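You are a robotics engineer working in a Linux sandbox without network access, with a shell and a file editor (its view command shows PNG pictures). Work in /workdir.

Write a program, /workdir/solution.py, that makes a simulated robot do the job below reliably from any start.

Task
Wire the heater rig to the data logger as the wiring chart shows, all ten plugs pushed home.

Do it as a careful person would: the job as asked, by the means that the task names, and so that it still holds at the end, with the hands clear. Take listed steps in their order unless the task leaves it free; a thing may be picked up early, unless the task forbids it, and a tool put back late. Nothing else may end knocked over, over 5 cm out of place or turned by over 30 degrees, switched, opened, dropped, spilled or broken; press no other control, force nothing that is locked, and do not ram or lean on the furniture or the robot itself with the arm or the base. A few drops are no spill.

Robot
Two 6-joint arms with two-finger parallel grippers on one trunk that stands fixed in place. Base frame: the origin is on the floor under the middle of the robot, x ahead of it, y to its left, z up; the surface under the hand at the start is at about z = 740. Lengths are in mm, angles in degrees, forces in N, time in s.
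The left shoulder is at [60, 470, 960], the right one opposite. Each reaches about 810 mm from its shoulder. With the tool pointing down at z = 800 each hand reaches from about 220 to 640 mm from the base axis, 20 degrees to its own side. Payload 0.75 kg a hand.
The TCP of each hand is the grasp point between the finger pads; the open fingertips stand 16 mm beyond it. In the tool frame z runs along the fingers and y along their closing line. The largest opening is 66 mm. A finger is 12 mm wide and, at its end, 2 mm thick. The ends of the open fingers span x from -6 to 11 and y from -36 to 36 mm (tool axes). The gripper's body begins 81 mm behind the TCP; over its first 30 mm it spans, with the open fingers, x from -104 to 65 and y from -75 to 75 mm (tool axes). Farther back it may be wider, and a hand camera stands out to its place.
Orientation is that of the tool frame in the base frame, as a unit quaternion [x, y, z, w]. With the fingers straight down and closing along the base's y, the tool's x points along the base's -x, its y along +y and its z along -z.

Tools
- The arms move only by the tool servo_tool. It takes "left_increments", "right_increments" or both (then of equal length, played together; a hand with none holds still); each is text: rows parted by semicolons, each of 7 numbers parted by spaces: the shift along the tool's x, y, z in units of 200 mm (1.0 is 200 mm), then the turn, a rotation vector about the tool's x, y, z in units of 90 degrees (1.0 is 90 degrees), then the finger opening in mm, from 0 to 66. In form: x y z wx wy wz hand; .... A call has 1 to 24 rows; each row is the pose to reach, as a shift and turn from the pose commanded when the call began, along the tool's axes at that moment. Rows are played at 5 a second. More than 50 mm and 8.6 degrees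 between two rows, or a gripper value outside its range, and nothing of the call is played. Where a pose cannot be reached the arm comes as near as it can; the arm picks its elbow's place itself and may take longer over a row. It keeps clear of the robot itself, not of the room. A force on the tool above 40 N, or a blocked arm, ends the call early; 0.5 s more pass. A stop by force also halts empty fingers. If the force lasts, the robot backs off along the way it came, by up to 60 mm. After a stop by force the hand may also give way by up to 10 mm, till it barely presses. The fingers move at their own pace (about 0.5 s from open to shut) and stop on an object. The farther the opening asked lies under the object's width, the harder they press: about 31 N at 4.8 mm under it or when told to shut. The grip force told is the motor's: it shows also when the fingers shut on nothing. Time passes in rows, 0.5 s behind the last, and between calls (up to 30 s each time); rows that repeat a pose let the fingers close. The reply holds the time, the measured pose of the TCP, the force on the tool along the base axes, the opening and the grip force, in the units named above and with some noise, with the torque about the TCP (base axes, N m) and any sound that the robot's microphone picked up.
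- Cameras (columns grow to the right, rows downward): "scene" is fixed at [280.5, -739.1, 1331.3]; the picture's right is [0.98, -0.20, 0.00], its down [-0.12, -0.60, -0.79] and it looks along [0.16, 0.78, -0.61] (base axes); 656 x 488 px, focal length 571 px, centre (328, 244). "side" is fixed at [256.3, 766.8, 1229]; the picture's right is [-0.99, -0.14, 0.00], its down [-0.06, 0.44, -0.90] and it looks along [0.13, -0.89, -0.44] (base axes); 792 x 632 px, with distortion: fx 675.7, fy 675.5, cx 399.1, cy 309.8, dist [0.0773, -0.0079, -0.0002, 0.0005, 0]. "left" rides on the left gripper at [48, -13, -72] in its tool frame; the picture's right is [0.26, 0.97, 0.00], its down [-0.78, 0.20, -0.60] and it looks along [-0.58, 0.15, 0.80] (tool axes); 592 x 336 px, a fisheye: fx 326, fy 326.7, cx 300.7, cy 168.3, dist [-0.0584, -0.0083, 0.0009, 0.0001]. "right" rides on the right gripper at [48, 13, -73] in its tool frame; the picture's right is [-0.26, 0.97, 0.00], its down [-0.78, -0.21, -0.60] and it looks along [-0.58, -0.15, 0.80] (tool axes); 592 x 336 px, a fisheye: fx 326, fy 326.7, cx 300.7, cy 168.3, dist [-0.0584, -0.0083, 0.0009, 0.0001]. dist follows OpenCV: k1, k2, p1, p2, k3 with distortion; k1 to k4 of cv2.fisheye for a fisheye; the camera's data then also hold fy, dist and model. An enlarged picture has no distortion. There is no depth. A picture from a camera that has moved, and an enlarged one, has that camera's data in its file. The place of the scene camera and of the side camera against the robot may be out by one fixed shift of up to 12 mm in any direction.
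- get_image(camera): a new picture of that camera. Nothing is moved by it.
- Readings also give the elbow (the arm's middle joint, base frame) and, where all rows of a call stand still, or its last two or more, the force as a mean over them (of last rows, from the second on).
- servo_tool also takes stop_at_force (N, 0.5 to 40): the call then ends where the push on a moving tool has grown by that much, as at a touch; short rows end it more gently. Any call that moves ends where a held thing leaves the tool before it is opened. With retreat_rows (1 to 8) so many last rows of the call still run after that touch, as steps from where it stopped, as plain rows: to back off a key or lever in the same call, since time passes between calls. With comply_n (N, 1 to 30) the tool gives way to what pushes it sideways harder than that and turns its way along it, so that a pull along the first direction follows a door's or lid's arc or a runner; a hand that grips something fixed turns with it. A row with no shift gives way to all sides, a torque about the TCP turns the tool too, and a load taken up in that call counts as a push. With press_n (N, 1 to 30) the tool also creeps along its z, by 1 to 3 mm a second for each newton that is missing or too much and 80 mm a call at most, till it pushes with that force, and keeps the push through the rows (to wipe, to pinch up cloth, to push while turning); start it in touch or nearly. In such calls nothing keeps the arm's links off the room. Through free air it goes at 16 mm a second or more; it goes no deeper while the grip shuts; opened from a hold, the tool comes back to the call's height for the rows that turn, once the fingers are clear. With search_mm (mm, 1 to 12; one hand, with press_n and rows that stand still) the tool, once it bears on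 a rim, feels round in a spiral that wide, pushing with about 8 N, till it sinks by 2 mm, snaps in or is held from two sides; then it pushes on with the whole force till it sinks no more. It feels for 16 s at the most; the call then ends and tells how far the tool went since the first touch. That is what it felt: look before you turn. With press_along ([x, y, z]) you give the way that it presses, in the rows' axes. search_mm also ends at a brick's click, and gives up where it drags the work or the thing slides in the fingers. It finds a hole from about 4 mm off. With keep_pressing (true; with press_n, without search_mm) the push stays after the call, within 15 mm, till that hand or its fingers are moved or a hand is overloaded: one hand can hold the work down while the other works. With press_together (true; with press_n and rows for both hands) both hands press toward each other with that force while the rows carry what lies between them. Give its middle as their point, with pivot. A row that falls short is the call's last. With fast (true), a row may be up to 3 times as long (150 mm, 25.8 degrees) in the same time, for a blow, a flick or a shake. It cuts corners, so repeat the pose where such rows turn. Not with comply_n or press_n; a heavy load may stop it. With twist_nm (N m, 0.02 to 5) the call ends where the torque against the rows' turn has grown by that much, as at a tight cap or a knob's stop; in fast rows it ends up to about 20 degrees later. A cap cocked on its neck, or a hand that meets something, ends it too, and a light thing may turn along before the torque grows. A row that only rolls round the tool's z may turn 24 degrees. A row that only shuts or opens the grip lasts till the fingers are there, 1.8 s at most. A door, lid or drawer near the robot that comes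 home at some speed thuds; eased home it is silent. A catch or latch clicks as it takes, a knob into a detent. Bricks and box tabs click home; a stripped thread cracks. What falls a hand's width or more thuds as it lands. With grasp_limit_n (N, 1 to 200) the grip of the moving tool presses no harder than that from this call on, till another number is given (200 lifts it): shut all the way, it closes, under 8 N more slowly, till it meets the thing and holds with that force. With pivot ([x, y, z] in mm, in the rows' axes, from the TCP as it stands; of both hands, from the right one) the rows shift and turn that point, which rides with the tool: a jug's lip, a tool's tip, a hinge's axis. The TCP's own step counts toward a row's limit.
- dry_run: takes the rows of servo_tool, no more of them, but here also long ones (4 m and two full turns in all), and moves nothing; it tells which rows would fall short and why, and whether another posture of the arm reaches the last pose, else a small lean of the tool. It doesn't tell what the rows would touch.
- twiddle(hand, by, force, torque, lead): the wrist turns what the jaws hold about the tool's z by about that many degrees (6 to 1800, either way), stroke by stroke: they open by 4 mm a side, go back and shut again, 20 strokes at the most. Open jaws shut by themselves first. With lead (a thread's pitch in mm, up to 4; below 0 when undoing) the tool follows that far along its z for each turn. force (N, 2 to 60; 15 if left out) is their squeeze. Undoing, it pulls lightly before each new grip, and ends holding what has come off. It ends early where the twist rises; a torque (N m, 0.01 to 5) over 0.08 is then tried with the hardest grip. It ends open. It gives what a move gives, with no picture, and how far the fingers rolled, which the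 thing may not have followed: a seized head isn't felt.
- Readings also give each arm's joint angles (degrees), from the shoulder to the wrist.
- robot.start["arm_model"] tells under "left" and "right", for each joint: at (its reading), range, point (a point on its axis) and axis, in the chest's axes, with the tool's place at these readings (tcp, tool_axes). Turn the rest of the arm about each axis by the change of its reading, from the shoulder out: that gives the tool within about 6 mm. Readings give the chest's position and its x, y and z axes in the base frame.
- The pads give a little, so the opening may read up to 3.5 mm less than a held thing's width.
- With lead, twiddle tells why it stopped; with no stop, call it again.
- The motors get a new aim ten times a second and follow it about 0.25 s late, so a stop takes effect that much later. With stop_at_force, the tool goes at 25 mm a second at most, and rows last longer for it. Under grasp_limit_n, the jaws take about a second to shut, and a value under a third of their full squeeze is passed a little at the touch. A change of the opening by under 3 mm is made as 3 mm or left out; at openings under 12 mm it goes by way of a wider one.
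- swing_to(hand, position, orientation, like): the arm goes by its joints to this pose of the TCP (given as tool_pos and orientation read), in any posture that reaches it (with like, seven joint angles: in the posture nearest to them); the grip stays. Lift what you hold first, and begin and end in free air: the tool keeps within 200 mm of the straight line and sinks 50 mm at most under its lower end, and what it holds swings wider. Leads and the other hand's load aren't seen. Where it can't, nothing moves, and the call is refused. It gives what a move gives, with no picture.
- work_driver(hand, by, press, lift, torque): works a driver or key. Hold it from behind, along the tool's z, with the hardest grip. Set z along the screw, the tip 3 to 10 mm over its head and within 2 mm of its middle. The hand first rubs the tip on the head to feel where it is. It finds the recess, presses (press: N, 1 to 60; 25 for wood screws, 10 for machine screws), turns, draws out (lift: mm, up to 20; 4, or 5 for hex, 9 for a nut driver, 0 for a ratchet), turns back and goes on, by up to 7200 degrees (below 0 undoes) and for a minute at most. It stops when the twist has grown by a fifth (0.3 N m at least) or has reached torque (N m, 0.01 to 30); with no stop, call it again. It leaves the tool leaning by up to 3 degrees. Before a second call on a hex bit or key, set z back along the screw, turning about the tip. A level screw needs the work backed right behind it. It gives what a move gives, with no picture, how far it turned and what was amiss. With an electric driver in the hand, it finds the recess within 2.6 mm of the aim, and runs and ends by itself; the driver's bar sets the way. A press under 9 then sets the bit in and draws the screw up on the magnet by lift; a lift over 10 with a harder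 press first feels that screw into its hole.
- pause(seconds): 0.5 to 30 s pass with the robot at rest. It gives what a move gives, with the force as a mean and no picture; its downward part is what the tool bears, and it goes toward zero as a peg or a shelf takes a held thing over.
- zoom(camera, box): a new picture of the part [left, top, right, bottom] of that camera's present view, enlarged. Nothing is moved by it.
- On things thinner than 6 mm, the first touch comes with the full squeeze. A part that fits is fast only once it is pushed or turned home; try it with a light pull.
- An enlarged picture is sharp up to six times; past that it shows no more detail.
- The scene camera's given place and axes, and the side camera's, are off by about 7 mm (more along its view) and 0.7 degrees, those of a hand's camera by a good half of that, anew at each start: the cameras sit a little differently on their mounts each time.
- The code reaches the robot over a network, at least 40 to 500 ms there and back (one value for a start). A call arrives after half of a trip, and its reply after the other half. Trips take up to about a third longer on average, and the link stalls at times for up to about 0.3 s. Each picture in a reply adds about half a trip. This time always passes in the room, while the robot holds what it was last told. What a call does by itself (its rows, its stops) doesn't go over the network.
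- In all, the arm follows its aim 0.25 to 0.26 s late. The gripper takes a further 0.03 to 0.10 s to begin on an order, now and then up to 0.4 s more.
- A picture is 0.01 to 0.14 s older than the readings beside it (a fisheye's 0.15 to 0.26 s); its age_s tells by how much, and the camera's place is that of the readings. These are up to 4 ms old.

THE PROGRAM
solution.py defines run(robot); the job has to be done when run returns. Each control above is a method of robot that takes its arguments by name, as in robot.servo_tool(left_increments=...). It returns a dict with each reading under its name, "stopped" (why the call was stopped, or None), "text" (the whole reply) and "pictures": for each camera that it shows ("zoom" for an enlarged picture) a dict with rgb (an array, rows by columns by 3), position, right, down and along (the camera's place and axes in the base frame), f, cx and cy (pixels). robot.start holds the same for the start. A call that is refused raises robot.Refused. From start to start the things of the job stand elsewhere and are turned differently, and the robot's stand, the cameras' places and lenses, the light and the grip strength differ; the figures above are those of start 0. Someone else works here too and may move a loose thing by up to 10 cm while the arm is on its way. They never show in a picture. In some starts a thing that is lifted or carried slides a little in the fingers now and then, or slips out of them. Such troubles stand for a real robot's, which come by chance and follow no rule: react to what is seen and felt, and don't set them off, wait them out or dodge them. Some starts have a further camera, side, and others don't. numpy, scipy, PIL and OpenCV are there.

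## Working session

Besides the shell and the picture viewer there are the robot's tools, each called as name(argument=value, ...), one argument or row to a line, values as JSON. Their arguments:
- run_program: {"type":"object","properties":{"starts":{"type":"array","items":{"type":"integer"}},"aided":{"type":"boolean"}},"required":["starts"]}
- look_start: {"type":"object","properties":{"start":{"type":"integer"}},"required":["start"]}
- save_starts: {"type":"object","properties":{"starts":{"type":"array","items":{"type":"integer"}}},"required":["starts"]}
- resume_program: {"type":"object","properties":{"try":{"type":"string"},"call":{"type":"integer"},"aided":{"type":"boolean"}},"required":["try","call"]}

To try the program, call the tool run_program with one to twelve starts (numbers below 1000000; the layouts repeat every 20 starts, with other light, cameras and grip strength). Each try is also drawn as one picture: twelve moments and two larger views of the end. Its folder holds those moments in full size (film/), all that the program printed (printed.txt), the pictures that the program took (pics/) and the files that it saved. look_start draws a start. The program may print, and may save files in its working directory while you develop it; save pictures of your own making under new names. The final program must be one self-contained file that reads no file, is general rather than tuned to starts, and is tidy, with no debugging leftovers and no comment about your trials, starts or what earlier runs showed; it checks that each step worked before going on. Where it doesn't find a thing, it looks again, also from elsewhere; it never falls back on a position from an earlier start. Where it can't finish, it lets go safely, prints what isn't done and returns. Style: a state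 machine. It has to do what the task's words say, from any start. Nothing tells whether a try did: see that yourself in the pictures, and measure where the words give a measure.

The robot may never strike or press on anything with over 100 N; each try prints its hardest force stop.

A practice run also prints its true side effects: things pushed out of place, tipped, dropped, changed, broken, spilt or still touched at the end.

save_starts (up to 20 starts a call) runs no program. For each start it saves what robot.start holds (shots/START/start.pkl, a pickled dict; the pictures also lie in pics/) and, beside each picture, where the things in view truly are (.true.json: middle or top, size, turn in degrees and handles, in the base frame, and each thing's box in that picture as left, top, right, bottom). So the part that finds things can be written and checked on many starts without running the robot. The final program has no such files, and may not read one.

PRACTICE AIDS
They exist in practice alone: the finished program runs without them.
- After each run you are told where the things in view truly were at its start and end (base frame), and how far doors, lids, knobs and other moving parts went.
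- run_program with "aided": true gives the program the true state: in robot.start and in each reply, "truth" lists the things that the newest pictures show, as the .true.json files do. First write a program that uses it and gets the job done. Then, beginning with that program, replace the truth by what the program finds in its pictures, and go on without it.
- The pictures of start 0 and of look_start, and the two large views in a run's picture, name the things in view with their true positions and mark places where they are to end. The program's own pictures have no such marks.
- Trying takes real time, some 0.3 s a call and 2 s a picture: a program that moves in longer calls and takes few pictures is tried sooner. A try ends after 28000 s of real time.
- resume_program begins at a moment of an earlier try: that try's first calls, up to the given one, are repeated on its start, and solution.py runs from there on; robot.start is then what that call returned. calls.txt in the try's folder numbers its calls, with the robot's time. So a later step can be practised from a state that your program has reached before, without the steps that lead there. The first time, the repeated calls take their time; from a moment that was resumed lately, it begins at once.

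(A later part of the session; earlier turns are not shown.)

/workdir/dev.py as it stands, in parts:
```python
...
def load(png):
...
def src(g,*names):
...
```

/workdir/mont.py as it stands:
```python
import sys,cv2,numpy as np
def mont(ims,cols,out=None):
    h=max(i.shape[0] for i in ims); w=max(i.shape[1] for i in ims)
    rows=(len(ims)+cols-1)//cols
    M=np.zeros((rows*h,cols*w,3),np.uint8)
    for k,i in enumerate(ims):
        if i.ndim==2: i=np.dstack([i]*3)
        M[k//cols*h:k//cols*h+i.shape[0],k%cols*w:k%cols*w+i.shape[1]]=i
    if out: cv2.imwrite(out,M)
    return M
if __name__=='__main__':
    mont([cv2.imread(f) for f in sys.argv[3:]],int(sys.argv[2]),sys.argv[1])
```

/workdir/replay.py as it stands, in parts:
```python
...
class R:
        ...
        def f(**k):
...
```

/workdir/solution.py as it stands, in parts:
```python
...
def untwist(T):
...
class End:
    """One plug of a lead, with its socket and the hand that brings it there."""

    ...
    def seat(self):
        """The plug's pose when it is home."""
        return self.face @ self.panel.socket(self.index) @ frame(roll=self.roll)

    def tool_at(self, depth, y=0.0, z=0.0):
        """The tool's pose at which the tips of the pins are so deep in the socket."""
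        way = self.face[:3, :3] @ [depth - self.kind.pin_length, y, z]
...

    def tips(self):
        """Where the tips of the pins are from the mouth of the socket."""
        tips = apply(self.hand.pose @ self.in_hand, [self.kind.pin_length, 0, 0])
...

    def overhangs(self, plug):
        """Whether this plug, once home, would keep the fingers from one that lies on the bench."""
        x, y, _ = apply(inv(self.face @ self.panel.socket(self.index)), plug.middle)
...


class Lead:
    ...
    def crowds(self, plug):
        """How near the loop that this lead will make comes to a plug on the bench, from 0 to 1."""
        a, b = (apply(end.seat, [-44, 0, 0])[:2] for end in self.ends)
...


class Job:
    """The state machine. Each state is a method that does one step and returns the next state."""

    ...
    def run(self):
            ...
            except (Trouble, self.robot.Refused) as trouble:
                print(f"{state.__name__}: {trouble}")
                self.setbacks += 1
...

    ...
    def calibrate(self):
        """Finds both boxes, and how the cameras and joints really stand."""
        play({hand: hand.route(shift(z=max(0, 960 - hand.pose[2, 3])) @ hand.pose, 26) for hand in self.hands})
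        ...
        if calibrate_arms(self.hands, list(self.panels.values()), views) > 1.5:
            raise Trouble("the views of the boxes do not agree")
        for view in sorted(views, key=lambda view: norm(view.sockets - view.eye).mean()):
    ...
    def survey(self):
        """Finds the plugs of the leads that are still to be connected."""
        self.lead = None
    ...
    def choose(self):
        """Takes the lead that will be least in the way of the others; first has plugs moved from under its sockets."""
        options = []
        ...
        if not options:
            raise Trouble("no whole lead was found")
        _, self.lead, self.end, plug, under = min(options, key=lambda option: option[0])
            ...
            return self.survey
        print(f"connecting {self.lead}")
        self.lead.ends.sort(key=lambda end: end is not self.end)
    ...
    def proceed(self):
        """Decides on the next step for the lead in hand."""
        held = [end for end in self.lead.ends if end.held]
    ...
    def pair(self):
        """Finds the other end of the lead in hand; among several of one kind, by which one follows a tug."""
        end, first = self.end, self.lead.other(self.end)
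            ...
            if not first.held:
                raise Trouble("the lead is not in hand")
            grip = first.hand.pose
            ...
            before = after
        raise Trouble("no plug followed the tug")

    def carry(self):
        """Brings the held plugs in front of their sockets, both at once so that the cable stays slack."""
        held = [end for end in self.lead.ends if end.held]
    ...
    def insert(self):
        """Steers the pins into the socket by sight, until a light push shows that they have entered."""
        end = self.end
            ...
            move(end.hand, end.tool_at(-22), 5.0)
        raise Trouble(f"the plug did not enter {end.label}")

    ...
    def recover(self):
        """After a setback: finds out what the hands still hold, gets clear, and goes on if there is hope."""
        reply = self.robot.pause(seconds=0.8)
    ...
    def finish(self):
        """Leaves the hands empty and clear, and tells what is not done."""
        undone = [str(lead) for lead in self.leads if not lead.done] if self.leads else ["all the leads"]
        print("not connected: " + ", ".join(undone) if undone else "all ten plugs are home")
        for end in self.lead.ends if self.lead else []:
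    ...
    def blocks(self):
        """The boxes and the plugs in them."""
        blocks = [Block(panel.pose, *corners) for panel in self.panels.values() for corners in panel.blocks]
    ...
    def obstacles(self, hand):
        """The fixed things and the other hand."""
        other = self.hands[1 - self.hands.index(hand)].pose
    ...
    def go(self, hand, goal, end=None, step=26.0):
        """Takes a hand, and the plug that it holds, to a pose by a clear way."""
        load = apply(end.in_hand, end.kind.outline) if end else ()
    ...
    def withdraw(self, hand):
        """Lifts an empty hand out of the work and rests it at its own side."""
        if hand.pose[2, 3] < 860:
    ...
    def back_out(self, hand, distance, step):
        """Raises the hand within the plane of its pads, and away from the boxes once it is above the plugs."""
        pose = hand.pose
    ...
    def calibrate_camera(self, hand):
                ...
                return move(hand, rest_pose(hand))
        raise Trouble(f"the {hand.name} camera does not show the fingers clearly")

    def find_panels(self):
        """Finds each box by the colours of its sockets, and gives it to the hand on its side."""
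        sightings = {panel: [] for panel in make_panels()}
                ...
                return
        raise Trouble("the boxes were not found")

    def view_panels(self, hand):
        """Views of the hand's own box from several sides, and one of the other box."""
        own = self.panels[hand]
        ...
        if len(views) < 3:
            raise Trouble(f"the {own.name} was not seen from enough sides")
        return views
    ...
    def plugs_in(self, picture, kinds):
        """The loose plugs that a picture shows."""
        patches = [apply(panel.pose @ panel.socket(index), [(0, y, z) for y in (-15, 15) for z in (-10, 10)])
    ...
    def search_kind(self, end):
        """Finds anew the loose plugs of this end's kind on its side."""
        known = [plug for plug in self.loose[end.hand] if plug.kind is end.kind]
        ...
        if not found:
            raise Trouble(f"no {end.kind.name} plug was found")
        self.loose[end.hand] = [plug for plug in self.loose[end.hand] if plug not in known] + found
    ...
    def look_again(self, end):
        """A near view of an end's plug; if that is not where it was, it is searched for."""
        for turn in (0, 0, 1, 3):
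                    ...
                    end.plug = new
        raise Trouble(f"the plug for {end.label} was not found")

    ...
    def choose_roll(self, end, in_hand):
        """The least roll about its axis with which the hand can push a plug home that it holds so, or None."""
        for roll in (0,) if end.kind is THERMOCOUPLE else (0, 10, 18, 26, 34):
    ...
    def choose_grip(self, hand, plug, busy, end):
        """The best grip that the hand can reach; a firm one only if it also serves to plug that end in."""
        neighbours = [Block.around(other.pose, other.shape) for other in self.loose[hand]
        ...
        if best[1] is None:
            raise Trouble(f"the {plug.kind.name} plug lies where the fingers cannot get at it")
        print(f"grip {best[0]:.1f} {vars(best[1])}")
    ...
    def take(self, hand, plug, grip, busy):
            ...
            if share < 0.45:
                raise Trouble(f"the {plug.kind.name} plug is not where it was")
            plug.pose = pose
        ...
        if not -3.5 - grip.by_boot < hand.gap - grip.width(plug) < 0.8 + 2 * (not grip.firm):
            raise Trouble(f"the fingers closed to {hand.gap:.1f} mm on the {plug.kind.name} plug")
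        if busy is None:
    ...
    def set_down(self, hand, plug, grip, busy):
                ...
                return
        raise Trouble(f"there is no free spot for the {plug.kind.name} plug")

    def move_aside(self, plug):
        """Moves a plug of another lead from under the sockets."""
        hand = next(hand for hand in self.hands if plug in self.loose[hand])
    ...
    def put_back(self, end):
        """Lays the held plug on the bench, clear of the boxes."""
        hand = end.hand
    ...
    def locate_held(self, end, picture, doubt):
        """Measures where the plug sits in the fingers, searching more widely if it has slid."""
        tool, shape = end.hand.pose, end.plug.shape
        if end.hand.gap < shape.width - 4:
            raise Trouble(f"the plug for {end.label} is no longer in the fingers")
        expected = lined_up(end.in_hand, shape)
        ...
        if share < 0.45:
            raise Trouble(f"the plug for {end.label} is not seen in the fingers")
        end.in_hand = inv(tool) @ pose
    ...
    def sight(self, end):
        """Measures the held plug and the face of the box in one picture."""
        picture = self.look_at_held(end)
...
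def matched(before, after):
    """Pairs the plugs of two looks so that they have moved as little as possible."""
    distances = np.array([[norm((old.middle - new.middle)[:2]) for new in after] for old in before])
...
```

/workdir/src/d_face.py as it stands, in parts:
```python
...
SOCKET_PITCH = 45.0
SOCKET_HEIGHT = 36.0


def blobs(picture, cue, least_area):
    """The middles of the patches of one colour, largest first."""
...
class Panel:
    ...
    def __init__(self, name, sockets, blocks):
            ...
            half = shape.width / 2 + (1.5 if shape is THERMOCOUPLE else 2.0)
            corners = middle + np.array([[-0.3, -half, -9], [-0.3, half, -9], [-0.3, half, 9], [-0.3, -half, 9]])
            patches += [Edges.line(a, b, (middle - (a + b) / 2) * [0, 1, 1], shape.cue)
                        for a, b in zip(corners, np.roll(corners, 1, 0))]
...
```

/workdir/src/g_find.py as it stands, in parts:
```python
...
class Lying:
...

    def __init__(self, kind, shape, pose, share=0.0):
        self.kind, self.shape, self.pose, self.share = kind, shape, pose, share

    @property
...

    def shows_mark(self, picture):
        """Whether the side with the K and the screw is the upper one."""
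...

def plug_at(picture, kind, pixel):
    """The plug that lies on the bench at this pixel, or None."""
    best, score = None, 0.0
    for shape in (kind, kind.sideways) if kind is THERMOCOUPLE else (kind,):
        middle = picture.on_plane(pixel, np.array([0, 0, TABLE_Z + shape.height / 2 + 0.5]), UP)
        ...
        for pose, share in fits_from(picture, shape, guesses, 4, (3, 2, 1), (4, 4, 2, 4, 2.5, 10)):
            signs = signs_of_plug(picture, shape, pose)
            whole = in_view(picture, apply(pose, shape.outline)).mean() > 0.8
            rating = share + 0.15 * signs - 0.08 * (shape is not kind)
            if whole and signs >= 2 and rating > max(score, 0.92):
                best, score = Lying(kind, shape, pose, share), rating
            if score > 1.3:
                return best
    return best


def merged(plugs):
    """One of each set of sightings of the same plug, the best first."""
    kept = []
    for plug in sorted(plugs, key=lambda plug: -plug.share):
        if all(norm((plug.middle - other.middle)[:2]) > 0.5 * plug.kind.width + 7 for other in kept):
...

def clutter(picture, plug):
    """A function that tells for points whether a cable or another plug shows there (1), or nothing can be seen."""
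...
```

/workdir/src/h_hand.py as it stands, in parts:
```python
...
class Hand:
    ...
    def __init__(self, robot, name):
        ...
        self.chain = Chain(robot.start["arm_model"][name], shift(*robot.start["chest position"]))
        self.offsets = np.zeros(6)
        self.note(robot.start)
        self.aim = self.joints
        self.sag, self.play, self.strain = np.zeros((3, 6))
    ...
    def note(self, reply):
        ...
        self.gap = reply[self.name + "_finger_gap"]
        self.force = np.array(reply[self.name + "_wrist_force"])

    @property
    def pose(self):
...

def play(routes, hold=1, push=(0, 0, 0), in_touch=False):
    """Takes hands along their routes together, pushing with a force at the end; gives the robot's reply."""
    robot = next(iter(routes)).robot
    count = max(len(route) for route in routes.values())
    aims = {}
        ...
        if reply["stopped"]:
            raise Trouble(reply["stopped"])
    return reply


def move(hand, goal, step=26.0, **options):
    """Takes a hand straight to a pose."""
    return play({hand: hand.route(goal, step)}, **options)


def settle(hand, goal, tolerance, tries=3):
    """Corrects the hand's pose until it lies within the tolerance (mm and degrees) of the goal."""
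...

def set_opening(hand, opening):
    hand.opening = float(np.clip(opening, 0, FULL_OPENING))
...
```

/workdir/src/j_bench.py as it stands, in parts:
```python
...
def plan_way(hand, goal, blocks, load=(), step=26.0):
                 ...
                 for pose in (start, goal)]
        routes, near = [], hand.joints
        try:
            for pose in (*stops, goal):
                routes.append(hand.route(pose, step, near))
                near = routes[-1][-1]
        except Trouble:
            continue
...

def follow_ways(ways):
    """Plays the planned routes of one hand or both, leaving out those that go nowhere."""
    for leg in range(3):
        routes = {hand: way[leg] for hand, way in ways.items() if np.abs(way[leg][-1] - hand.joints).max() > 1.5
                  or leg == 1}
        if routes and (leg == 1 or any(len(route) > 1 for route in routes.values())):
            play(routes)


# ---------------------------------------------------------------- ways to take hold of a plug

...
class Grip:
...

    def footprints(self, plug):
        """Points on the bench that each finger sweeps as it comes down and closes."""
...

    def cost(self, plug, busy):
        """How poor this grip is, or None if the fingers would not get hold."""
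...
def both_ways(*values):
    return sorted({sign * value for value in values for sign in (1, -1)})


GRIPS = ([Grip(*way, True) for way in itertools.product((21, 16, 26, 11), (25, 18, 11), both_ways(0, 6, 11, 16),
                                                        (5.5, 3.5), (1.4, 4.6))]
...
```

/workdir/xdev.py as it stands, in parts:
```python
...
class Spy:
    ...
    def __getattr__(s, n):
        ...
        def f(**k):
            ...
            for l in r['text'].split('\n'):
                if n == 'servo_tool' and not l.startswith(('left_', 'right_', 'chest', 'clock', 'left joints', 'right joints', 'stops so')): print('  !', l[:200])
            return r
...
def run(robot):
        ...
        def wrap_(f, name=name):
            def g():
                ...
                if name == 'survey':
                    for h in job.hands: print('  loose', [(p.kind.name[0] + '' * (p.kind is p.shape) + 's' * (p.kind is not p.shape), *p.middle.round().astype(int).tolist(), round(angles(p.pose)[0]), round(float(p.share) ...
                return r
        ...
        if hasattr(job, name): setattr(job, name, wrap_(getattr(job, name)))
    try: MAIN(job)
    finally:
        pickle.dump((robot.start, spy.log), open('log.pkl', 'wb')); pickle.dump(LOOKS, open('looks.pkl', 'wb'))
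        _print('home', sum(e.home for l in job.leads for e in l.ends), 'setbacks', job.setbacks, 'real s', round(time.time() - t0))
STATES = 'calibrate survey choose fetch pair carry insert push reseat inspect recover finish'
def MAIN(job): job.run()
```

```bash
cd /workdir; cat > t24.py <<'E'
from dev import *
src(globals())
s,log=pickle.load(open('runs/011_start0/log.pkl','rb'))
for c,h,F in ((111,'left',23),(202,'right',23),(339,'right',28),(541,'right',23),(543,'right',28),(361,'left',23),(519,'left',23)):
    ch=Chain(s['arm_model'][h],shift(*s['chest position'])); r=log[c-1][2]; q=np.array(r[h+'_joint angles'])[ch.used]
    T,J=ch.forward(q); st=np.degrees(J[:3].T@[F,0,0])/1000/STIFFNESS
    print(c,h,F,T[:3,3],'strain',st,'lag',J@st,norm((J@st)[:3]).round(1),r[h+'_wrist_force'],r.get(h+'_mean force'),r.get('heard'))
E
python t24.py
```

```text
111 left 23 [511.25  37.01 786.4 ] strain [-6.87 -0.65 -0.85 -3.41 -1.    0.  ] lag [65.19 51.31 16.24  0.16 -3.92  5.35] 84.5 [-22.5, 3.7, -2.7] [-23.16, 5.01, -2.25] None
202 right 23 [ 512.88 -262.16  790.04] strain [-3.3  -0.86 -1.59 -1.5  -1.22  0.  ] lag [ 27.61 -17.59  17.33   1.12  -3.41  -1.85] 37.0 [-22.7, -1.4, -0.9] [-22.3, -1.66, -1.31] snap
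339 right 28 [ 511.79 -172.25  788.53] strain [-5.75 -0.94 -1.61 -2.66 -1.19  0.  ] lag [ 45.9  -36.06  20.23   0.91  -3.89  -3.65] 61.8 [-25.9, -2.6, -1.3] [-27.74, -2.11, -1.42] snap
541 right 23 [511.72 -81.31 788.9 ] strain [-6.17 -0.68 -1.03 -2.96 -0.96  0.  ] lag [ 54.52 -43.71  16.3    0.19  -3.54  -4.43] 71.8 [-23.5, -1.6, 0.2] [-23.64, -2.1, -0.95] snap
543 right 28 [512.12 -80.75 789.51] strain [-7.52 -0.83 -1.24 -3.64 -1.18  0.  ] lag [ 66.63 -53.5   19.84   0.2   -4.35  -5.41] 87.7 [-0.3, 0.2, 2.3] None None
361 left 23 [514.37 172.36 787.55] strain [-4.72 -0.78 -1.31 -2.44 -1.15  0.  ] lag [38.85 30.48 16.77 -0.63 -3.5   2.9 ] 52.2 [-24.4, 2.7, 0.2] [-24.55, 2.57, 0.09] snap
519 left 23 [514.63 126.61 787.26] strain [-5.45 -0.73 -1.16 -2.79 -1.1   0.  ] lag [46.43 37.45 16.59 -0.37 -3.59  3.61] 61.9 [-20.7, 0.8, 0.0] [-20.3, 0.64, -0.45] snap
```

```bash
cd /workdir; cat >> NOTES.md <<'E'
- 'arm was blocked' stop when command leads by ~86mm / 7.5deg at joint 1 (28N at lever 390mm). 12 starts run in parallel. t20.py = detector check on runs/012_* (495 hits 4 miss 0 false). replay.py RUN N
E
python - <<'E'
s=open('src/h_hand.py').read()
s=s.replace('''        self.offsets = np.zeros(6)
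        self.note(robot.start)''','''        self.offsets = np.zeros(6)
        self.snaps = 0
        self.note(robot.start)''')
s=s.replace('''        self.force = np.array(reply[self.name + "_wrist_force"])
''','''        self.force = np.array(reply[self.name + "_wrist_force"])
        self.snaps += "snap" in str(reply.get("heard"))
''')
s=s.replace('''def play(routes, hold=1, push=(0, 0, 0), in_touch=False):
    """Takes hands along their routes together, pushing with a force at the end; gives the robot's reply."""
    robot = next(iter(routes)).robot
    count = max(len(route) for route in routes.values())''','''def play(routes, hold=1, push=(0, 0, 0), in_touch=False, least_rows=1):
    """Takes hands along their routes together; at the end they push with the given force."""
    robot = next(iter(routes)).robot
    count = max(least_rows, *(len(route) for route in routes.values()))''')
s=s.replace('''            raise Trouble(reply["stopped"])
    return reply
''','''            raise Trouble(reply["stopped"])
''')
s=s.replace('''    return play({hand: hand.route(goal, step)}, **options)''','''    play({hand: hand.route(goal, step)}, **options)''')
a=s.index('def settle'); b=s.index('def set_opening'); s=s[:a]+s[b:]
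open('src/h_hand.py','w').write(s)

s=open('src/j_bench.py').read()
s=s.replace('''        routes, near = [], hand.joints
        try:
            for pose in (*stops, goal):
                routes.append(hand.route(pose, step, near))
                near = routes[-1][-1]
''','''        routes, near = [], hand.joints
        try:
            for last, pose in itertools.pairwise((start, *stops, goal)):
                routes.append(hand.route(pose, step, near) if norm(difference(pose, last)) > 0.5 else [])
                near = routes[-1][-1] if routes[-1] else near
''')
a=s.index('def follow_ways'); b=s.index('# ---------------------------------------------------------------- ways to take')
s=s[:a]+'''def follow_ways(ways):
    """Plays the planned routes of one hand or both."""
    for legs in zip(*ways.values()):
        if any(legs):
            play({hand: route for hand, route in zip(ways, legs) if route})


'''+s[b:]
open('src/j_bench.py','w').write(s)

s=open('src/g_find.py').read()
s=s.replace('''    def __init__(self, kind, shape, pose, share=0.0):
        self.kind, self.shape, self.pose, self.share = kind, shape, pose, share
''','''    def __init__(self, kind, shape, pose, rating=0.0):
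        self.kind, self.shape, self.pose, self.rating = kind, shape, pose, rating
''')
a=s.index('    def shows_mark'); b=s.index('def plug_at')
s=s[:a]+'''    def shows_mark(self, picture, roll=0):
        """Whether the K and the screw are on the side that such a roll would bring to the top."""
        top = self.pose @ frame(roll=-roll)
        dark = cue_grid(picture, top, np.arange(-30, -4, 0.5), np.arange(-8, 8, 0.5), self.kind.height / 2, DARK)
        return np.mean(dark > np.median(dark) + 0.4) > 0.008


'''+s[b:]
s=s.replace('''    best, score = None, 0.0
    for shape in''','''    best = None
    for shape in''')
a=s.index('            signs = signs_of_plug'); b=s.index('def merged')
s=s[:a]+'''            signs = signs_of_plug(picture, shape, pose)
            shown = in_view(picture, apply(pose, np.concatenate([shape.outline, kind.outline]))).mean()
            rating = share * shown + 0.15 * signs - 0.08 * (shape is not kind)
            if shown > 0.85 and signs >= 2 and rating > (best.rating if best else 0.92):
                best = Lying(kind, shape, pose, rating)
            if best and best.rating > 1.3:
                return best
    return best


'''+s[b:]
s=s.replace("key=lambda plug: -plug.share","key=lambda plug: -plug.rating")
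s=s.replace('''def clutter(''','''def gap_to_face(picture, shape, pose):
    """How far a plug in its socket stands off the box, from where the socket's colour patch ends above it."""
    ahead = np.arange(-3, 14, 0.2)
    across = np.linspace(-0.3, 0.3, 7) * shape.width
    level = frame(pose[:3, 3], angles(pose)[0])
    colour = np.median(cue_grid(picture, level, ahead, across, PATCH_HALF_HEIGHT, shape.cue), 1)
    coloured = np.flatnonzero(colour > (np.median(colour[:5]) + colour.min()) / 2)
    return ahead[coloured[-1]] + PATCH_THICKNESS if np.ptp(colour) > 0.15 else None


def clutter(''')
open('src/g_find.py','w').write(s)

s=open('src/d_face.py').read()
s=s.replace("SOCKET_HEIGHT = 36.0\n","SOCKET_HEIGHT = 36.0\nPATCH_HALF_HEIGHT = 9.0\nPATCH_THICKNESS = 0.3\n")
s=s.replace("""            corners = middle + np.array([[-0.3, -half, -9], [-0.3, half, -9], [-0.3, half, 9], [-0.3, -half, 9]])
""","""            corners = middle + np.array([(-PATCH_THICKNESS, y * half, z * PATCH_HALF_HEIGHT)
                                         for y, z in ((-1, -1), (1, -1), (1, 1), (-1, 1))])
""")
open('src/d_face.py','w').write(s)
E
cat > src/k_job.py <<'E'


# ---------------------------------------------------------------- the job

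WIRING = (("BASE", "CH 2"), ("FIN", "CH 3"), ("AIR", "CH 1"), ("HEATER", "24 V"), ("FAN", "TACHO"))
LEAD_LENGTH = 500.0
CABLE_LENGTH = 445.0
PUSHES = (9, 16, 21, 25, 29, 33)
SETBACKS_PER_LEAD = 12
TOP_VIEWS = ((90, -30), (60, -25), (90, -15), (30, -15), (0, -5), (-30, 10))
SOCKET_VIEWS = ((0, -5), (-25, 0), (25, 0), (-40, 10))


class End:
    """One plug of a lead, with its socket and the hand that brings it there."""

    def __init__(self, hand, panel, label):
        self.hand, self.panel, self.label = hand, panel, label
        self.index = panel.labels.index(label)
        self.kind = panel.shapes[self.index]
        self.plug = None
        self.in_hand = None
        self.entered = self.home = False
        self.face, self.roll = panel.pose, 0.0
        self.poor_grips, self.troubles = [], 0

    @property
    def held(self):
        return self.in_hand is not None

    @property
    def loose(self):
        return not self.held and not self.entered

    @property
    def socket(self):
        return self.face @ self.panel.socket(self.index)

    @property
    def seat(self):
        """The plug's pose when it is home."""
        return self.socket @ frame(roll=self.roll)

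    def tool_at(self, depth, y=0.0, z=0.0):
        """The tool's pose at which the tips of the pins are so deep in the socket."""
        way = self.face[:3, :3] @ [depth - self.kind.pin_length, y, z]
        return shift(*way) @ self.seat @ inv(self.in_hand)

    def tips(self):
        """Where the tips of the pins are from the mouth of the socket."""
        return apply(inv(self.socket) @ self.hand.pose @ self.in_hand, [self.kind.pin_length, 0, 0])

    def overhangs(self, plug):
        """Whether this plug, once home, would keep the fingers from one that lies on the bench."""
        x, y, _ = apply(inv(self.socket), plug.middle)
        return -78 < x < 10 and abs(y) < 65


class Lead:
    def __init__(self, ends):
        self.ends, self.kind = ends, ends[0].kind
        self.setbacks = 0
        self.span = norm(ends[0].socket[:3, 3] - ends[1].socket[:3, 3])
        self.loop_depth = np.sqrt(2 * (CABLE_LENGTH / np.pi) ** 2 - (self.span / 2) ** 2)

    def __str__(self):
        return " to ".join(end.label for end in self.ends)

    @property
    def done(self):
        return all(end.home for end in self.ends)

    @property
    def open(self):
        return not self.done and self.setbacks < SETBACKS_PER_LEAD

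    def other(self, end):
        return self.ends[1 - self.ends.index(end)]

    def crowds(self, plug):
        """How near the loop that this lead will make comes to a plug on the bench, from 0 to 1."""
        a, b = (apply(end.socket, [-44, 0, 0])[:2] for end in self.ends)
        turn = np.linspace(0, np.pi, 40)[:, None]
        loop = (a + b) / 2 + (b - a) / 2 * np.cos(turn) - [self.loop_depth, 0] * np.sin(turn)
        return np.exp(-(norm(loop - plug.middle[:2]).min() / 40) ** 2)


class Job:
    """The state machine. Each state is a method that does one step and returns the next state."""

    def __init__(self, robot):
        self.robot = robot
        self.hands = [Hand(robot, "left"), Hand(robot, "right")]
        self.panels = {}
        self.leads, self.lead, self.end = [], None, None
        self.loose = {hand: [] for hand in self.hands}
        self.setbacks = 0
        self.inspections = 0

    def run(self):
        state = self.calibrate
        while state:
            try:
                state = state()
            except (Trouble, self.robot.Refused) as trouble:
                print(f"{state.__name__}: {trouble}")
                self.setbacks += 1
                state = None if state == self.finish else self.recover

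    @property
    def ends(self):
        return [end for lead in self.leads for end in lead.ends]

    @property
    def middle(self):
        """The point between the fronts of the two boxes."""
        return np.mean([panel.pose[:3, 3] for panel in self.panels.values()], 0)

    # ------------------------------------------------------------ states

    def calibrate(self):
        """Finds both boxes, and how the cameras and joints really stand."""
        play({hand: hand.route(shift(z=max(0, 960 - hand.pose[2, 3])) @ hand.pose, 26) for hand in self.hands})
        play({hand: hand.route(rest_pose(hand), 26) for hand in self.hands})
        for hand in self.hands:
            self.calibrate_camera(hand)
        self.find_panels()
        views = [view for hand in self.hands for view in self.view_panels(hand)]
        if calibrate_arms(self.hands, list(self.panels.values()), views) > 1.5:
            raise Trouble("the views of the boxes do not agree")
        for view in sorted(views, key=lambda view: norm(view.sockets - view.eye).mean()):
            view.learn_lettering()
        self.leads = [Lead([End(hand, panel, next(label for label in pair if label in panel.labels))
                            for hand, panel in self.panels.items()]) for pair in WIRING]
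        return self.survey

    def survey(self):
        """Finds the plugs of the leads that are still to be connected."""
        self.lead = None
        if not any(lead.open for lead in self.leads):
            return self.inspect
        for hand in self.hands:
            self.loose[hand] = self.search(hand, SHAPES, self.loose[hand])
        for hand in self.hands:
            self.withdraw(hand)
        return self.choose

    def choose(self):
        """Takes the lead that will be least in the way of the others; first has plugs moved from under its sockets."""
        options = [(*self.harm(lead, end, plug), lead, end, plug)
                   for lead in self.leads if lead.open for end in lead.ends
                   if self.loose_like(lead.other(end)) for plug in self.loose_like(end)]
        if not options:
            raise Trouble("no whole lead was found")
        _, under, self.lead, self.end, plug = min(options, key=lambda option: option[0])
        if under and self.lead.setbacks < 3:
            self.move_aside(under[0])
            return self.survey
        print(f"connecting {self.lead}")
        self.lead.ends.sort(key=lambda end: end is not self.end)
        self.claim(self.end, plug)
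        return self.fetch

    def proceed(self):
        """Decides on the next step for the lead in hand."""
        if self.lead.setbacks >= SETBACKS_PER_LEAD:
            return self.give_up
        for self.end in self.lead.ends:
            if self.end.loose:
                return self.fetch if self.end.plug else self.pair
            if not self.end.held and not self.end.home:
                return self.check
        return self.survey if self.lead.done else self.carry

    def fetch(self):
        """Picks a plug up; one that cannot be gripped well or has its K down is first moved or turned over."""
        end = self.end
        picture = self.look_again(end)
        busy = clutter(picture, end.plug)
        roll = self.roll_needed(end, picture)
        grip = self.choose_grip(end.hand, end.plug, busy, end, roll)
        spot = None if grip.firm else self.free_spot(end.hand, end.plug, grip, busy, roll)
        self.approach(end.hand, end.plug, grip)
        end.poor_grips.append(grip)
        self.take(end.hand, end.plug, grip)
        self.lift(end.hand, end.plug, grip, busy)
        if grip.firm:
            end.in_hand, end.troubles = grip.held(end.plug), 0
            self.locate_held(end, self.look_at_held(end), 2.0)
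        else:
            self.set_down(end.hand, end.plug, grip, spot)
            self.lead.setbacks += 0.5
        end.poor_grips.pop()
        return self.proceed

    def pair(self):
        """Finds the other end of the lead in hand; among several of one kind, by which one follows a tug."""
        end, first = self.end, self.lead.other(self.end)
        before = self.search_like(end)
        for _ in range(6):
            if len(before) == 1 == self.count_loose(end.hand, end.kind):
                self.claim(end, before[0])
                return self.proceed
            if not first.held:
                raise Trouble("the lead is not in hand")
            grip = first.hand.pose
            away = unit((grip[:3, 3] - np.mean([plug.middle for plug in before], 0)) * [1, 1, 0])
            self.go(first.hand, shift(*35 * away) @ grip, first, 8.0)
            after = self.search_like(end)
            moves = sorted(((norm((new.middle - old.middle)[:2]), (new.middle - old.middle) @ away, new)
                            for old, new in matched(before, after)), key=lambda item: -item[0])
            print("moves", [(round(m[0]), round(m[1]), round(norm(m[2].middle - first.hand.pose[:3, 3]))) for m in moves])
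            distance, followed, plug = moves[0]
            taut = abs(norm(plug.middle - first.hand.pose[:3, 3]) - LEAD_LENGTH) < 45
            if taut and 12 < followed <= distance < 50 and all(other[0] < 0.45 * followed for other in moves[1:]):
                self.claim(end, plug)
                self.go(first.hand, shift(*-25 * away) @ first.hand.pose, first, 8.0)
                return self.proceed
            before = after
        raise Trouble("no plug followed the tug")

    def carry(self):
        """Brings the held plugs in front of their sockets, both at once so that the cable stays slack."""
        held = [end for end in self.lead.ends if end.held]
        for self.end in held:
            if not self.can_plug_in(self.end):
                return self.regrip
        lifts = {end.hand: shift(0, -12 * end.hand.side, 22 - end.tips()[2]) @ end.hand.pose
                 for end in held if end.tips()[2] < 10}
        if lifts:
            play({hand: hand.route(pose, 12.0) for hand, pose in lifts.items()})
        self.end, waiting = held[0], np.clip(390 - self.lead.span, 25, 110)
        follow_ways({end.hand: plan_way(end.hand, end.tool_at(-42, waiting * end.hand.side * (end is not self.end), 22),
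                                        self.blocks(), apply(end.in_hand, end.kind.outline), 16.0) for end in held})
        return self.insert

    def insert(self):
        """Steers the pins into the socket by sight, until a light push shows that they have entered."""
        end = self.end
        move(end.hand, end.tool_at(-30, 0, 6), 8.0)
        self.sight(end)
        for y, z in ((0, 0), (0, 0), (0, 1.2), (0, -1.2), (1.2, 0), (-1.2, 0)):
            for depth in (-14, -7, -2.5):
                if not self.can_plug_in(end):
                    return self.regrip
                move(end.hand, end.tool_at(depth, y, z), 8.0 if depth < -10 else 4.0)
                self.sight(end)
            if norm(end.tips()[1:] - [y, z]) < 2.2:
                move(end.hand, end.tool_at(1.5, y, z), 2.0, in_touch=True)
                self.press(end, PUSHES[0])
                if end.tips()[0] > 3 and norm(end.tips()[1:]) < 2:
                    return self.push
            self.back_off(end)
        raise Trouble(f"the plug did not enter {end.label}")

    def push(self):
        """Pushes ever harder until the plug snaps home, then lets go."""
        end, snaps = self.end, self.end.hand.snaps
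        end.entered = True
        for force in PUSHES[1:]:
            self.press(end, force)
            if end.hand.snaps > snaps or end.tips()[0] > end.kind.pin_length:
                break
        play({end.hand: [end.hand.joints]}, in_touch=True, least_rows=4)
        end.home = end.hand.snaps > snaps and end.tips()[0] > end.kind.pin_length - 4
        print(f"{end.label}: pushed with {force} N, {'snapped home' if end.home else 'no snap heard'}")
        self.let_go(end)
        return self.proceed

    def check(self):
        """Looks whether a plug that has entered its socket is home; if it is only part way in, takes it again."""
        end = self.end
        self.judge_seat(end)
        if end.home or not end.entered:
            self.withdraw(end.hand)
            return self.proceed
        self.lead.setbacks += 2
        grip = Grip(20, 25, angles(end.plug.pose)[2], 4.5, 0, True)
        self.approach(end.hand, end.plug, grip)
        self.take(end.hand, end.plug, grip)
        end.in_hand, end.roll = grip.held(end.plug), grip.lean
        self.sight(end)
        return self.push

    def regrip(self):
        """Lays down a plug that sits badly in the fingers, to take it anew."""
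        self.lead.setbacks += 1
        self.put_back(self.end)
        return self.proceed

    def inspect(self):
        """Looks at every plugged socket once more; a plug that is not home is taken up again."""
        self.inspections += 1
        for hand in self.hands:
            for end in sorted(self.ends, key=lambda end: end.index):
                if end.hand is hand and end.home:
                    self.judge_seat(end)
            self.withdraw(hand)
        self.lead = next((lead for lead in self.leads if lead.open), None)
        return self.proceed if self.lead and self.inspections < 5 else self.finish

    def recover(self):
        """After a setback: finds out what the hands still hold, gets clear, and goes on if there is hope."""
        reply = self.robot.pause(seconds=0.8)
        for hand in self.hands:
            hand.note(reply)
        if self.setbacks > 40:
            return self.finish
        for end in self.ends:
            if end.held and end.hand.gap < end.plug.shape.width - 4:
                end.plug.pose, end.in_hand = end.hand.pose @ end.in_hand, None
            elif end.held and end.entered:
                self.let_go(end)
            elif end.held and end.tips()[0] > -20 and norm(end.tips()[1:]) < 20:
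                self.back_off(end)
        for hand in self.hands:
            if not any(end.held and end.hand is hand for end in self.ends):
                self.withdraw(hand)
        if not self.leads:
            return self.calibrate if self.setbacks < 4 else self.finish
        if not self.lead:
            return self.survey
        self.lead.setbacks += 1
        self.end.troubles += 1
        if self.end.held and self.end.troubles > 1:
            return self.regrip
        return self.proceed if any(end.plug for end in self.lead.ends) else self.survey

    def give_up(self):
        """Leaves a lead that has had too many setbacks, and turns to the others."""
        for end in self.lead.ends:
            if end.held:
                self.put_back(end)
        return self.survey

    def finish(self):
        """Leaves the hands empty and clear, and tells what is not done."""
        undone = [str(lead) for lead in self.leads if not lead.done] if self.leads else ["all the leads"]
        print("not connected: " + ", ".join(undone) if undone else "all ten plugs are home")
        for end in self.ends:
            if end.held:
                self.put_back(end)
        for hand in self.hands:
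            self.withdraw(hand)
        return None

    # ------------------------------------------------------------ getting about

    def blocks(self):
        """The boxes and the plugs in them."""
        blocks = [Block(panel.pose, *corners) for panel in self.panels.values() for corners in panel.blocks]
        return blocks + [Block.around(end.seat, end.kind) for end in self.ends if end.entered and end is not self.end]

    def obstacles(self, hand):
        """The fixed things and the other hand."""
        other = self.hands[1 - self.hands.index(hand)].pose
        return self.blocks() + [Block(other, (-115, -90, -260), (80, 90, -60)), Block(other, (-25, -65, -60), (25, 65, 20))]

    def go(self, hand, goal, end=None, step=26.0):
        """Takes a hand, and the plug that it holds, to a pose by a clear way."""
        load = apply(end.in_hand, end.kind.outline) if end else ()
        follow_ways({hand: plan_way(hand, goal, self.obstacles(hand), load, step)})

    def withdraw(self, hand):
        """Lifts an empty hand out of the work and rests it at its own side."""
        if hand.pose[2, 3] < 830:
            if hand.opening == 0:
                set_opening(hand, max(hand.gap + 8, 14))
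            self.back_out(hand, 30.0, 6.0)
            self.back_out(hand, 60.0, 20.0)
        hand.opening = FULL_OPENING
        self.go(hand, rest_pose(hand))

    def back_out(self, hand, distance, step):
        """Raises the hand within the plane of its pads, and away from the boxes once it is above the plugs."""
        pose = hand.pose
        up = unit(UP - pose[:3, 1] * pose[2, 1])
        move(hand, shift(*distance * up - [0.4 * distance * (distance > 40), 0, 0]) @ pose, step)

    # ------------------------------------------------------------ calibrating

    def calibrate_camera(self, hand):
        for x, y, tilt in ((380, 330, -20), (330, 200, -25), (330, 330, -35), (300, 100, -20)):
            move(hand, hand_pose([x, y * hand.side, 930], 0, tilt), hold=2)
            if calibrate_mount(hand):
                return move(hand, rest_pose(hand))
        raise Trouble(f"the {hand.name} camera does not show the fingers clearly")

    def find_panels(self):
        """Finds each box by the colours of its sockets, and gives it to the hand on its side."""
        sightings = {panel: [] for panel in make_panels()}
        for x, y, tilt in ((350, 140, 15), (300, 60, 10), (330, 260, 20)):
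            for hand in self.hands:
                move(hand, hand_pose([x, y * hand.side - 25, 920], 0, tilt), hold=2)
                picture = hand.look()
                for panel, found in sightings.items():
                    found.append(panel.find(picture, picture.hidden))
                move(hand, rest_pose(hand))
            pairs = [pair for pair in itertools.product(*sightings.values())
                     if min(share for _, share in pair) > 0.55 and abs(pair[0][0][1, 3] - pair[1][0][1, 3]) > 200]
            if pairs:
                for panel, (pose, _) in zip(sightings, max(pairs, key=lambda pair: pair[0][1] + pair[1][1])):
                    panel.pose = frame(pose[:3, 3], angles(pose)[0])
                self.panels = dict(zip(self.hands, sorted(sightings, key=lambda panel: -panel.pose[1, 3])))
                return
        raise Trouble("the boxes were not found")

    def view_panels(self, hand):
        """Views of the hand's own box from several sides, and one of the other box."""
        own = self.panels[hand]
        other = next(panel for panel in self.panels.values() if panel is not own)
        views = []
        for panel, distance, yaw, tilt in ((own, 280, 0, -5), (own, 270, 25, 15), (own, 250, 0, 22),
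                                           (own, 300, -35, 10), (other, 350, -50, 25)):
            goal = view_pose(hand, panel.pose[:3, 3], distance, yaw * hand.side, tilt)
            if hand.reach(goal) is None:
                continue
            move(hand, goal, hold=2)
            picture = hand.look(panel.pose[:3, 3], 260)
            pose, share = panel.find(picture, picture.hidden)
            if share > 0.5 and norm(pose[:3, 3] - panel.pose[:3, 3]) < 60:
                pose = panel.track(picture, pose, 1, picture.hidden, (20, 20, 20, 10, 10, 10))[0]
                views.append(PanelView(hand, panel, picture, pose))
        move(hand, rest_pose(hand))
        if len(views) < 3:
            raise Trouble(f"the {own.name} was not seen from enough sides")
        return views

    # ------------------------------------------------------------ looking for plugs

    def views_of(self, hand, point, distance, field, ways):
        """Pictures of a point, one from each of the ways (yaw and tilt) that the hand can take."""
        for yaw, tilt in ways:
            goal = view_pose(hand, point, distance, yaw * hand.side, tilt)
            room = clearance(self.obstacles(hand), apply(goal, hand_points(FULL_OPENING)))
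            if room > 15 and hand.reach(goal, bend=20) is not None:
                hand.opening = FULL_OPENING
                self.go(hand, goal)
                yield hand.look(point, field)

    def look_down(self, hand, point, distance, field, turn=0):
        """A picture from as straight above a point as the hand gets, or from a later one of its ways."""
        return next(self.views_of(hand, point, distance, field, TOP_VIEWS[turn:] + TOP_VIEWS[:turn]), None)

    def plugs_in(self, picture, kinds):
        """The loose plugs that a picture shows."""
        patches = [apply(end.socket, [(0, y, z) for y in (-15, 15) for z in (-10, 10)]) for end in self.ends]
        taken = [apply(end.seat, end.kind.corners) for end in self.ends if end.entered]
        picture.hidden = cover(picture, patches + taken, 2)
        return [plug for kind in kinds for plug in find_plugs(picture, kind)
                if plug.middle[0] < self.middle[0] + 85 and clearance(self.blocks(), plug.middle[None]) > 3]

    def count_loose(self, hand, kind):
        return sum(end.hand is hand and end.kind is kind and end.loose for end in self.ends)

    def loose_like(self, end):
        """The known plugs of this end's kind on its side that no end has claimed."""
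        return [plug for plug in self.loose[end.hand] if plug.kind is end.kind]

    def search(self, hand, kinds, hints):
        """Looks over the hand's side of the bench until its loose plugs of these kinds are found, or all is seen."""
        x, y, _ = self.middle
        places = [(x - back, y + hand.side * out, 360, 0) for back in (75, 190) for out in (220, 370)]
        places += [(x - back, y + hand.side * out, 300, turn) for back, turn in ((60, 0), (180, 0), (120, 3), (0, 3))
                   for out in (80, 200, 320, 440)]
        counts = {kind: self.count_loose(hand, kind) for kind in kinds}
        hints = [hint.middle[:2] for hint in hints if counts.get(hint.kind)]
        found = []

        def missing():
            return [kind for kind, count in counts.items() if sum(plug.kind is kind for plug in found) < count]

        while missing() and (hints or places):
            if hints:
                near = [hint for hint in hints if (np.abs(hint - hints[0]) < (130, 190)).all()]
                place = (*(np.min(near, 0) + np.max(near, 0)) / 2, 340, 0)
                hints = [hint for hint in hints[1:] if (np.abs(hint - place[:2]) > (50, 100)).any()]
            else:
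                place = places.pop(0)
            picture = self.look_down(hand, np.array([*place[:2], TABLE_Z]), place[2], 1.05 * place[2], place[3])
            if picture:
                seen = [plug for plug in self.plugs_in(picture, missing())
                        if hand.side * (plug.middle[1] - y + 200 * plug.pose[1, 0]) > -20]
                found = [plug for kind in counts for plug in merged(p for p in found + seen if p.kind is kind)]
        return [plug for kind, count in counts.items() for plug in [p for p in found if p.kind is kind][:count]]

    def search_like(self, end):
        """Finds anew the loose plugs of this end's kind on its side."""
        known = self.loose_like(end)
        found = self.search(end.hand, [end.kind], [end.plug] * bool(end.plug) + known)
        if not found:
            raise Trouble(f"no {end.kind.name} plug was found")
        self.loose[end.hand] = [plug for plug in self.loose[end.hand] if plug not in known] + found
        return found

    def claim(self, end, plug):
        end.plug, end.poor_grips = plug, []
        self.loose[end.hand].remove(plug)

    def look_again(self, end):
        """A near view of an end's plug; if that is not where it was, it is searched for."""
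        for turn in (0, 0, 1, 3):
            picture = self.look_down(end.hand, np.array([*end.plug.middle[:2], TABLE_Z + 7]), 270, 230, turn)
            others = self.loose_like(end)
            for plug in self.plugs_in(picture, [end.kind]) if picture else []:
                away = norm((plug.middle - end.plug.middle)[:2])
                if away < 40 and all(norm(plug.middle - other.middle) > away for other in others):
                    end.plug = plug
                    return picture
            pairs = matched(others + [end.plug], self.search_like(end))
            for old, new in pairs:
                if old is end.plug and len(pairs) > len(others):
                    self.loose[end.hand].remove(new)
                    end.plug = new
        raise Trouble(f"the plug for {end.label} was not found")

    def roll_needed(self, end, picture):
        """The way (1 or -1) in which a plug has to be rolled to bring its K up, or 0."""
        plug = end.plug
        if end.kind is not THERMOCOUPLE or plug.shape is plug.kind and plug.shows_mark(picture):
            return 0
        if plug.shape is plug.kind:
            return 1 if len(end.poor_grips) % 2 else -1
        ways = sorted(((yaw, 10) for yaw in range(-60, 91, 30)),
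                      key=lambda way: abs(np.cos(np.radians(way[0] * end.hand.side - angles(plug.pose)[0]))))
        for view in self.views_of(end.hand, plug.middle, 220, 130, ways):
            plug.pose = best_fit(view, plug.shape, nearby(plug.pose, 4), 2, (3, 2, 1), (3, 3, 3, 3, 3, 3))[0]
            seen = np.sign(apply(inv(plug.pose), view.eye)[1])
            return seen if plug.shows_mark(view, 90 * seen) else -seen
        return 1

    def judge_seat(self, end):
        """Looks steeply down on an end's socket and notes whether its plug is in it, and whether it is home."""
        self.end, shape, point = end, end.plug.shape, apply(end.socket, [-12, 0, 0])
        rolls = (0,) if end.kind is THERMOCOUPLE else (end.roll, end.roll / 2, 0, -20, 20, 40, -40)
        guesses = [end.socket @ frame([-out, y, 0], pitch=pitch, roll=roll) for out in np.arange(-2, 11, 1.5)
                   for y in (-2, 0, 2) for pitch in (0, -8) for roll in rolls]
        end.entered = end.home = False
        for picture in self.views_of(end.hand, point, 195, 120, SOCKET_VIEWS):
            pose, share = best_fit(picture, shape, guesses, 3, (3, 2, 1), (3, 2, 1.5, 1 + len(rolls), 1.5, 1))
            gap = gap_to_face(picture, shape, pose)
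            print(end.label, "gap", gap and round(gap, 1), round(share, 2), apply(inv(end.socket), pose[:3, 3]), angles(pose))
            if share > 0.5 and gap is not None:
                end.plug.pose, end.entered, end.home = pose, True, gap < 1.5
                return

    # ------------------------------------------------------------ handling plugs

    def harm(self, lead, end, plug):
        """How much it would hinder the rest to begin this lead with this plug, and the plugs under its sockets."""
        mate = min(self.loose_like(lead.other(end)), key=lambda other: abs(norm(other.middle - plug.middle) - LEAD_LENGTH))
        rest = [other for hand in self.hands for other in self.loose[hand] if other not in (plug, mate)]
        under = [other for other in rest if any(each.overhangs(other) for each in lead.ends)]
        room = self.middle[0] - (plug.middle[0] + mate.middle[0]) / 2
        deeper = lead.loop_depth - min(other.loop_depth for other in self.leads if other.open and other.kind is lead.kind)
        outward = abs(plug.middle[1] - self.middle[1]) - abs(mate.middle[1] - self.middle[1])
        crowding = sum(lead.crowds(other) for other in rest)
        return 2.5 * len(under) + 0.5 * crowding + room / 70 + deeper / 50 + 0.1 * np.sign(outward), under

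    def choose_roll(self, end, in_hand):
        """The least roll about its axis with which the hand can push a plug home that it holds so, or None."""
        for roll in (0,) if end.kind is THERMOCOUPLE else (0, 10, 18, 26, 34):
            tool = end.socket @ frame(roll=-roll * end.hand.side) @ inv(in_hand)
            room = clearance(self.blocks(), apply(tool, hand_points(end.kind.width + 9)))
            if room > 2 and end.hand.reach(tool, bend=40) is not None:
                return -roll * end.hand.side
        return None

    def can_plug_in(self, end):
        """Whether the plug sits in the fingers so that it can be pushed home; sets the roll for that."""
        roll = self.choose_roll(end, end.in_hand)
        end.roll = end.roll if roll is None else roll
        return roll is not None

    def choose_grip(self, hand, plug, busy, end=None, roll=0):
        """The best grip that the hand can reach; a firm one only if it also serves to plug that end in."""
        neighbours = [Block.around(other.pose, other.shape) for other in self.loose[hand]
                      if 12 < norm(other.middle - plug.middle) < 120]
        obstacles, options = self.obstacles(hand), []
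        for grip in GRIPS:
            cost = grip.cost(plug, busy) if (grip.can_roll(plug, roll) if roll else end or not grip.firm) else None
            if cost is not None:
                options.append((cost + sum(map(grip.resembles, end.poor_grips if end else [])), grip))
        best, rolls = (np.inf, None), {}
        for cost, grip in sorted(options, key=lambda option: option[0]):
            if cost >= best[0]:
                break
            tool = grip.place(plug)[0]
            points = apply(tool, hand_points(grip.opening(plug)))
            room = clearance(obstacles, points)
            cost += 0.25 * max(0.0, 5 - room) + 0.7 * np.clip(2.5 - clearance(neighbours, points), 0, 6)
            if room < (2.0 if grip.firm else 0.0) or cost >= best[0] or hand.reach(tool, bend=25) is None:
                continue
            if grip.firm and (grip.along, grip.tilt) not in rolls:
                rolls[grip.along, grip.tilt] = self.choose_roll(end, grip.held(plug))
            if not grip.firm or rolls[grip.along, grip.tilt] is not None:
                best = cost, grip
        if best[1] is None:
            raise Trouble(f"the {plug.kind.name} plug lies where the fingers cannot get at it")
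        print(f"grip {best[0]:.1f} {list(vars(best[1]).values())} roll {roll}", plug.middle, angles(plug.pose))
        return best[1]

    def approach(self, hand, plug, grip):
        """Brings the open fingers just above a plug, and checks its place from there."""
        hand.opening = grip.opening(plug)
        self.go(hand, grip.above(plug, 45))
        move(hand, grip.above(plug, 21), 8.0)
        for _ in range(3):
            pose, share = best_fit(hand.look(plug.middle, 100), plug.shape, nearby(plug.pose, 6), 3, (3, 2, 1),
                                   (3, 3, 3, 4, 4, 3))
            print("near", round(share, 2), untwist(inv(plug.pose) @ pose))
            if share < 0.45:
                raise Trouble(f"the {plug.kind.name} plug is not where it was")
            plug.pose = pose
            if norm(difference(grip.above(plug, 21), hand.pose)[:2]) < 3:
                return
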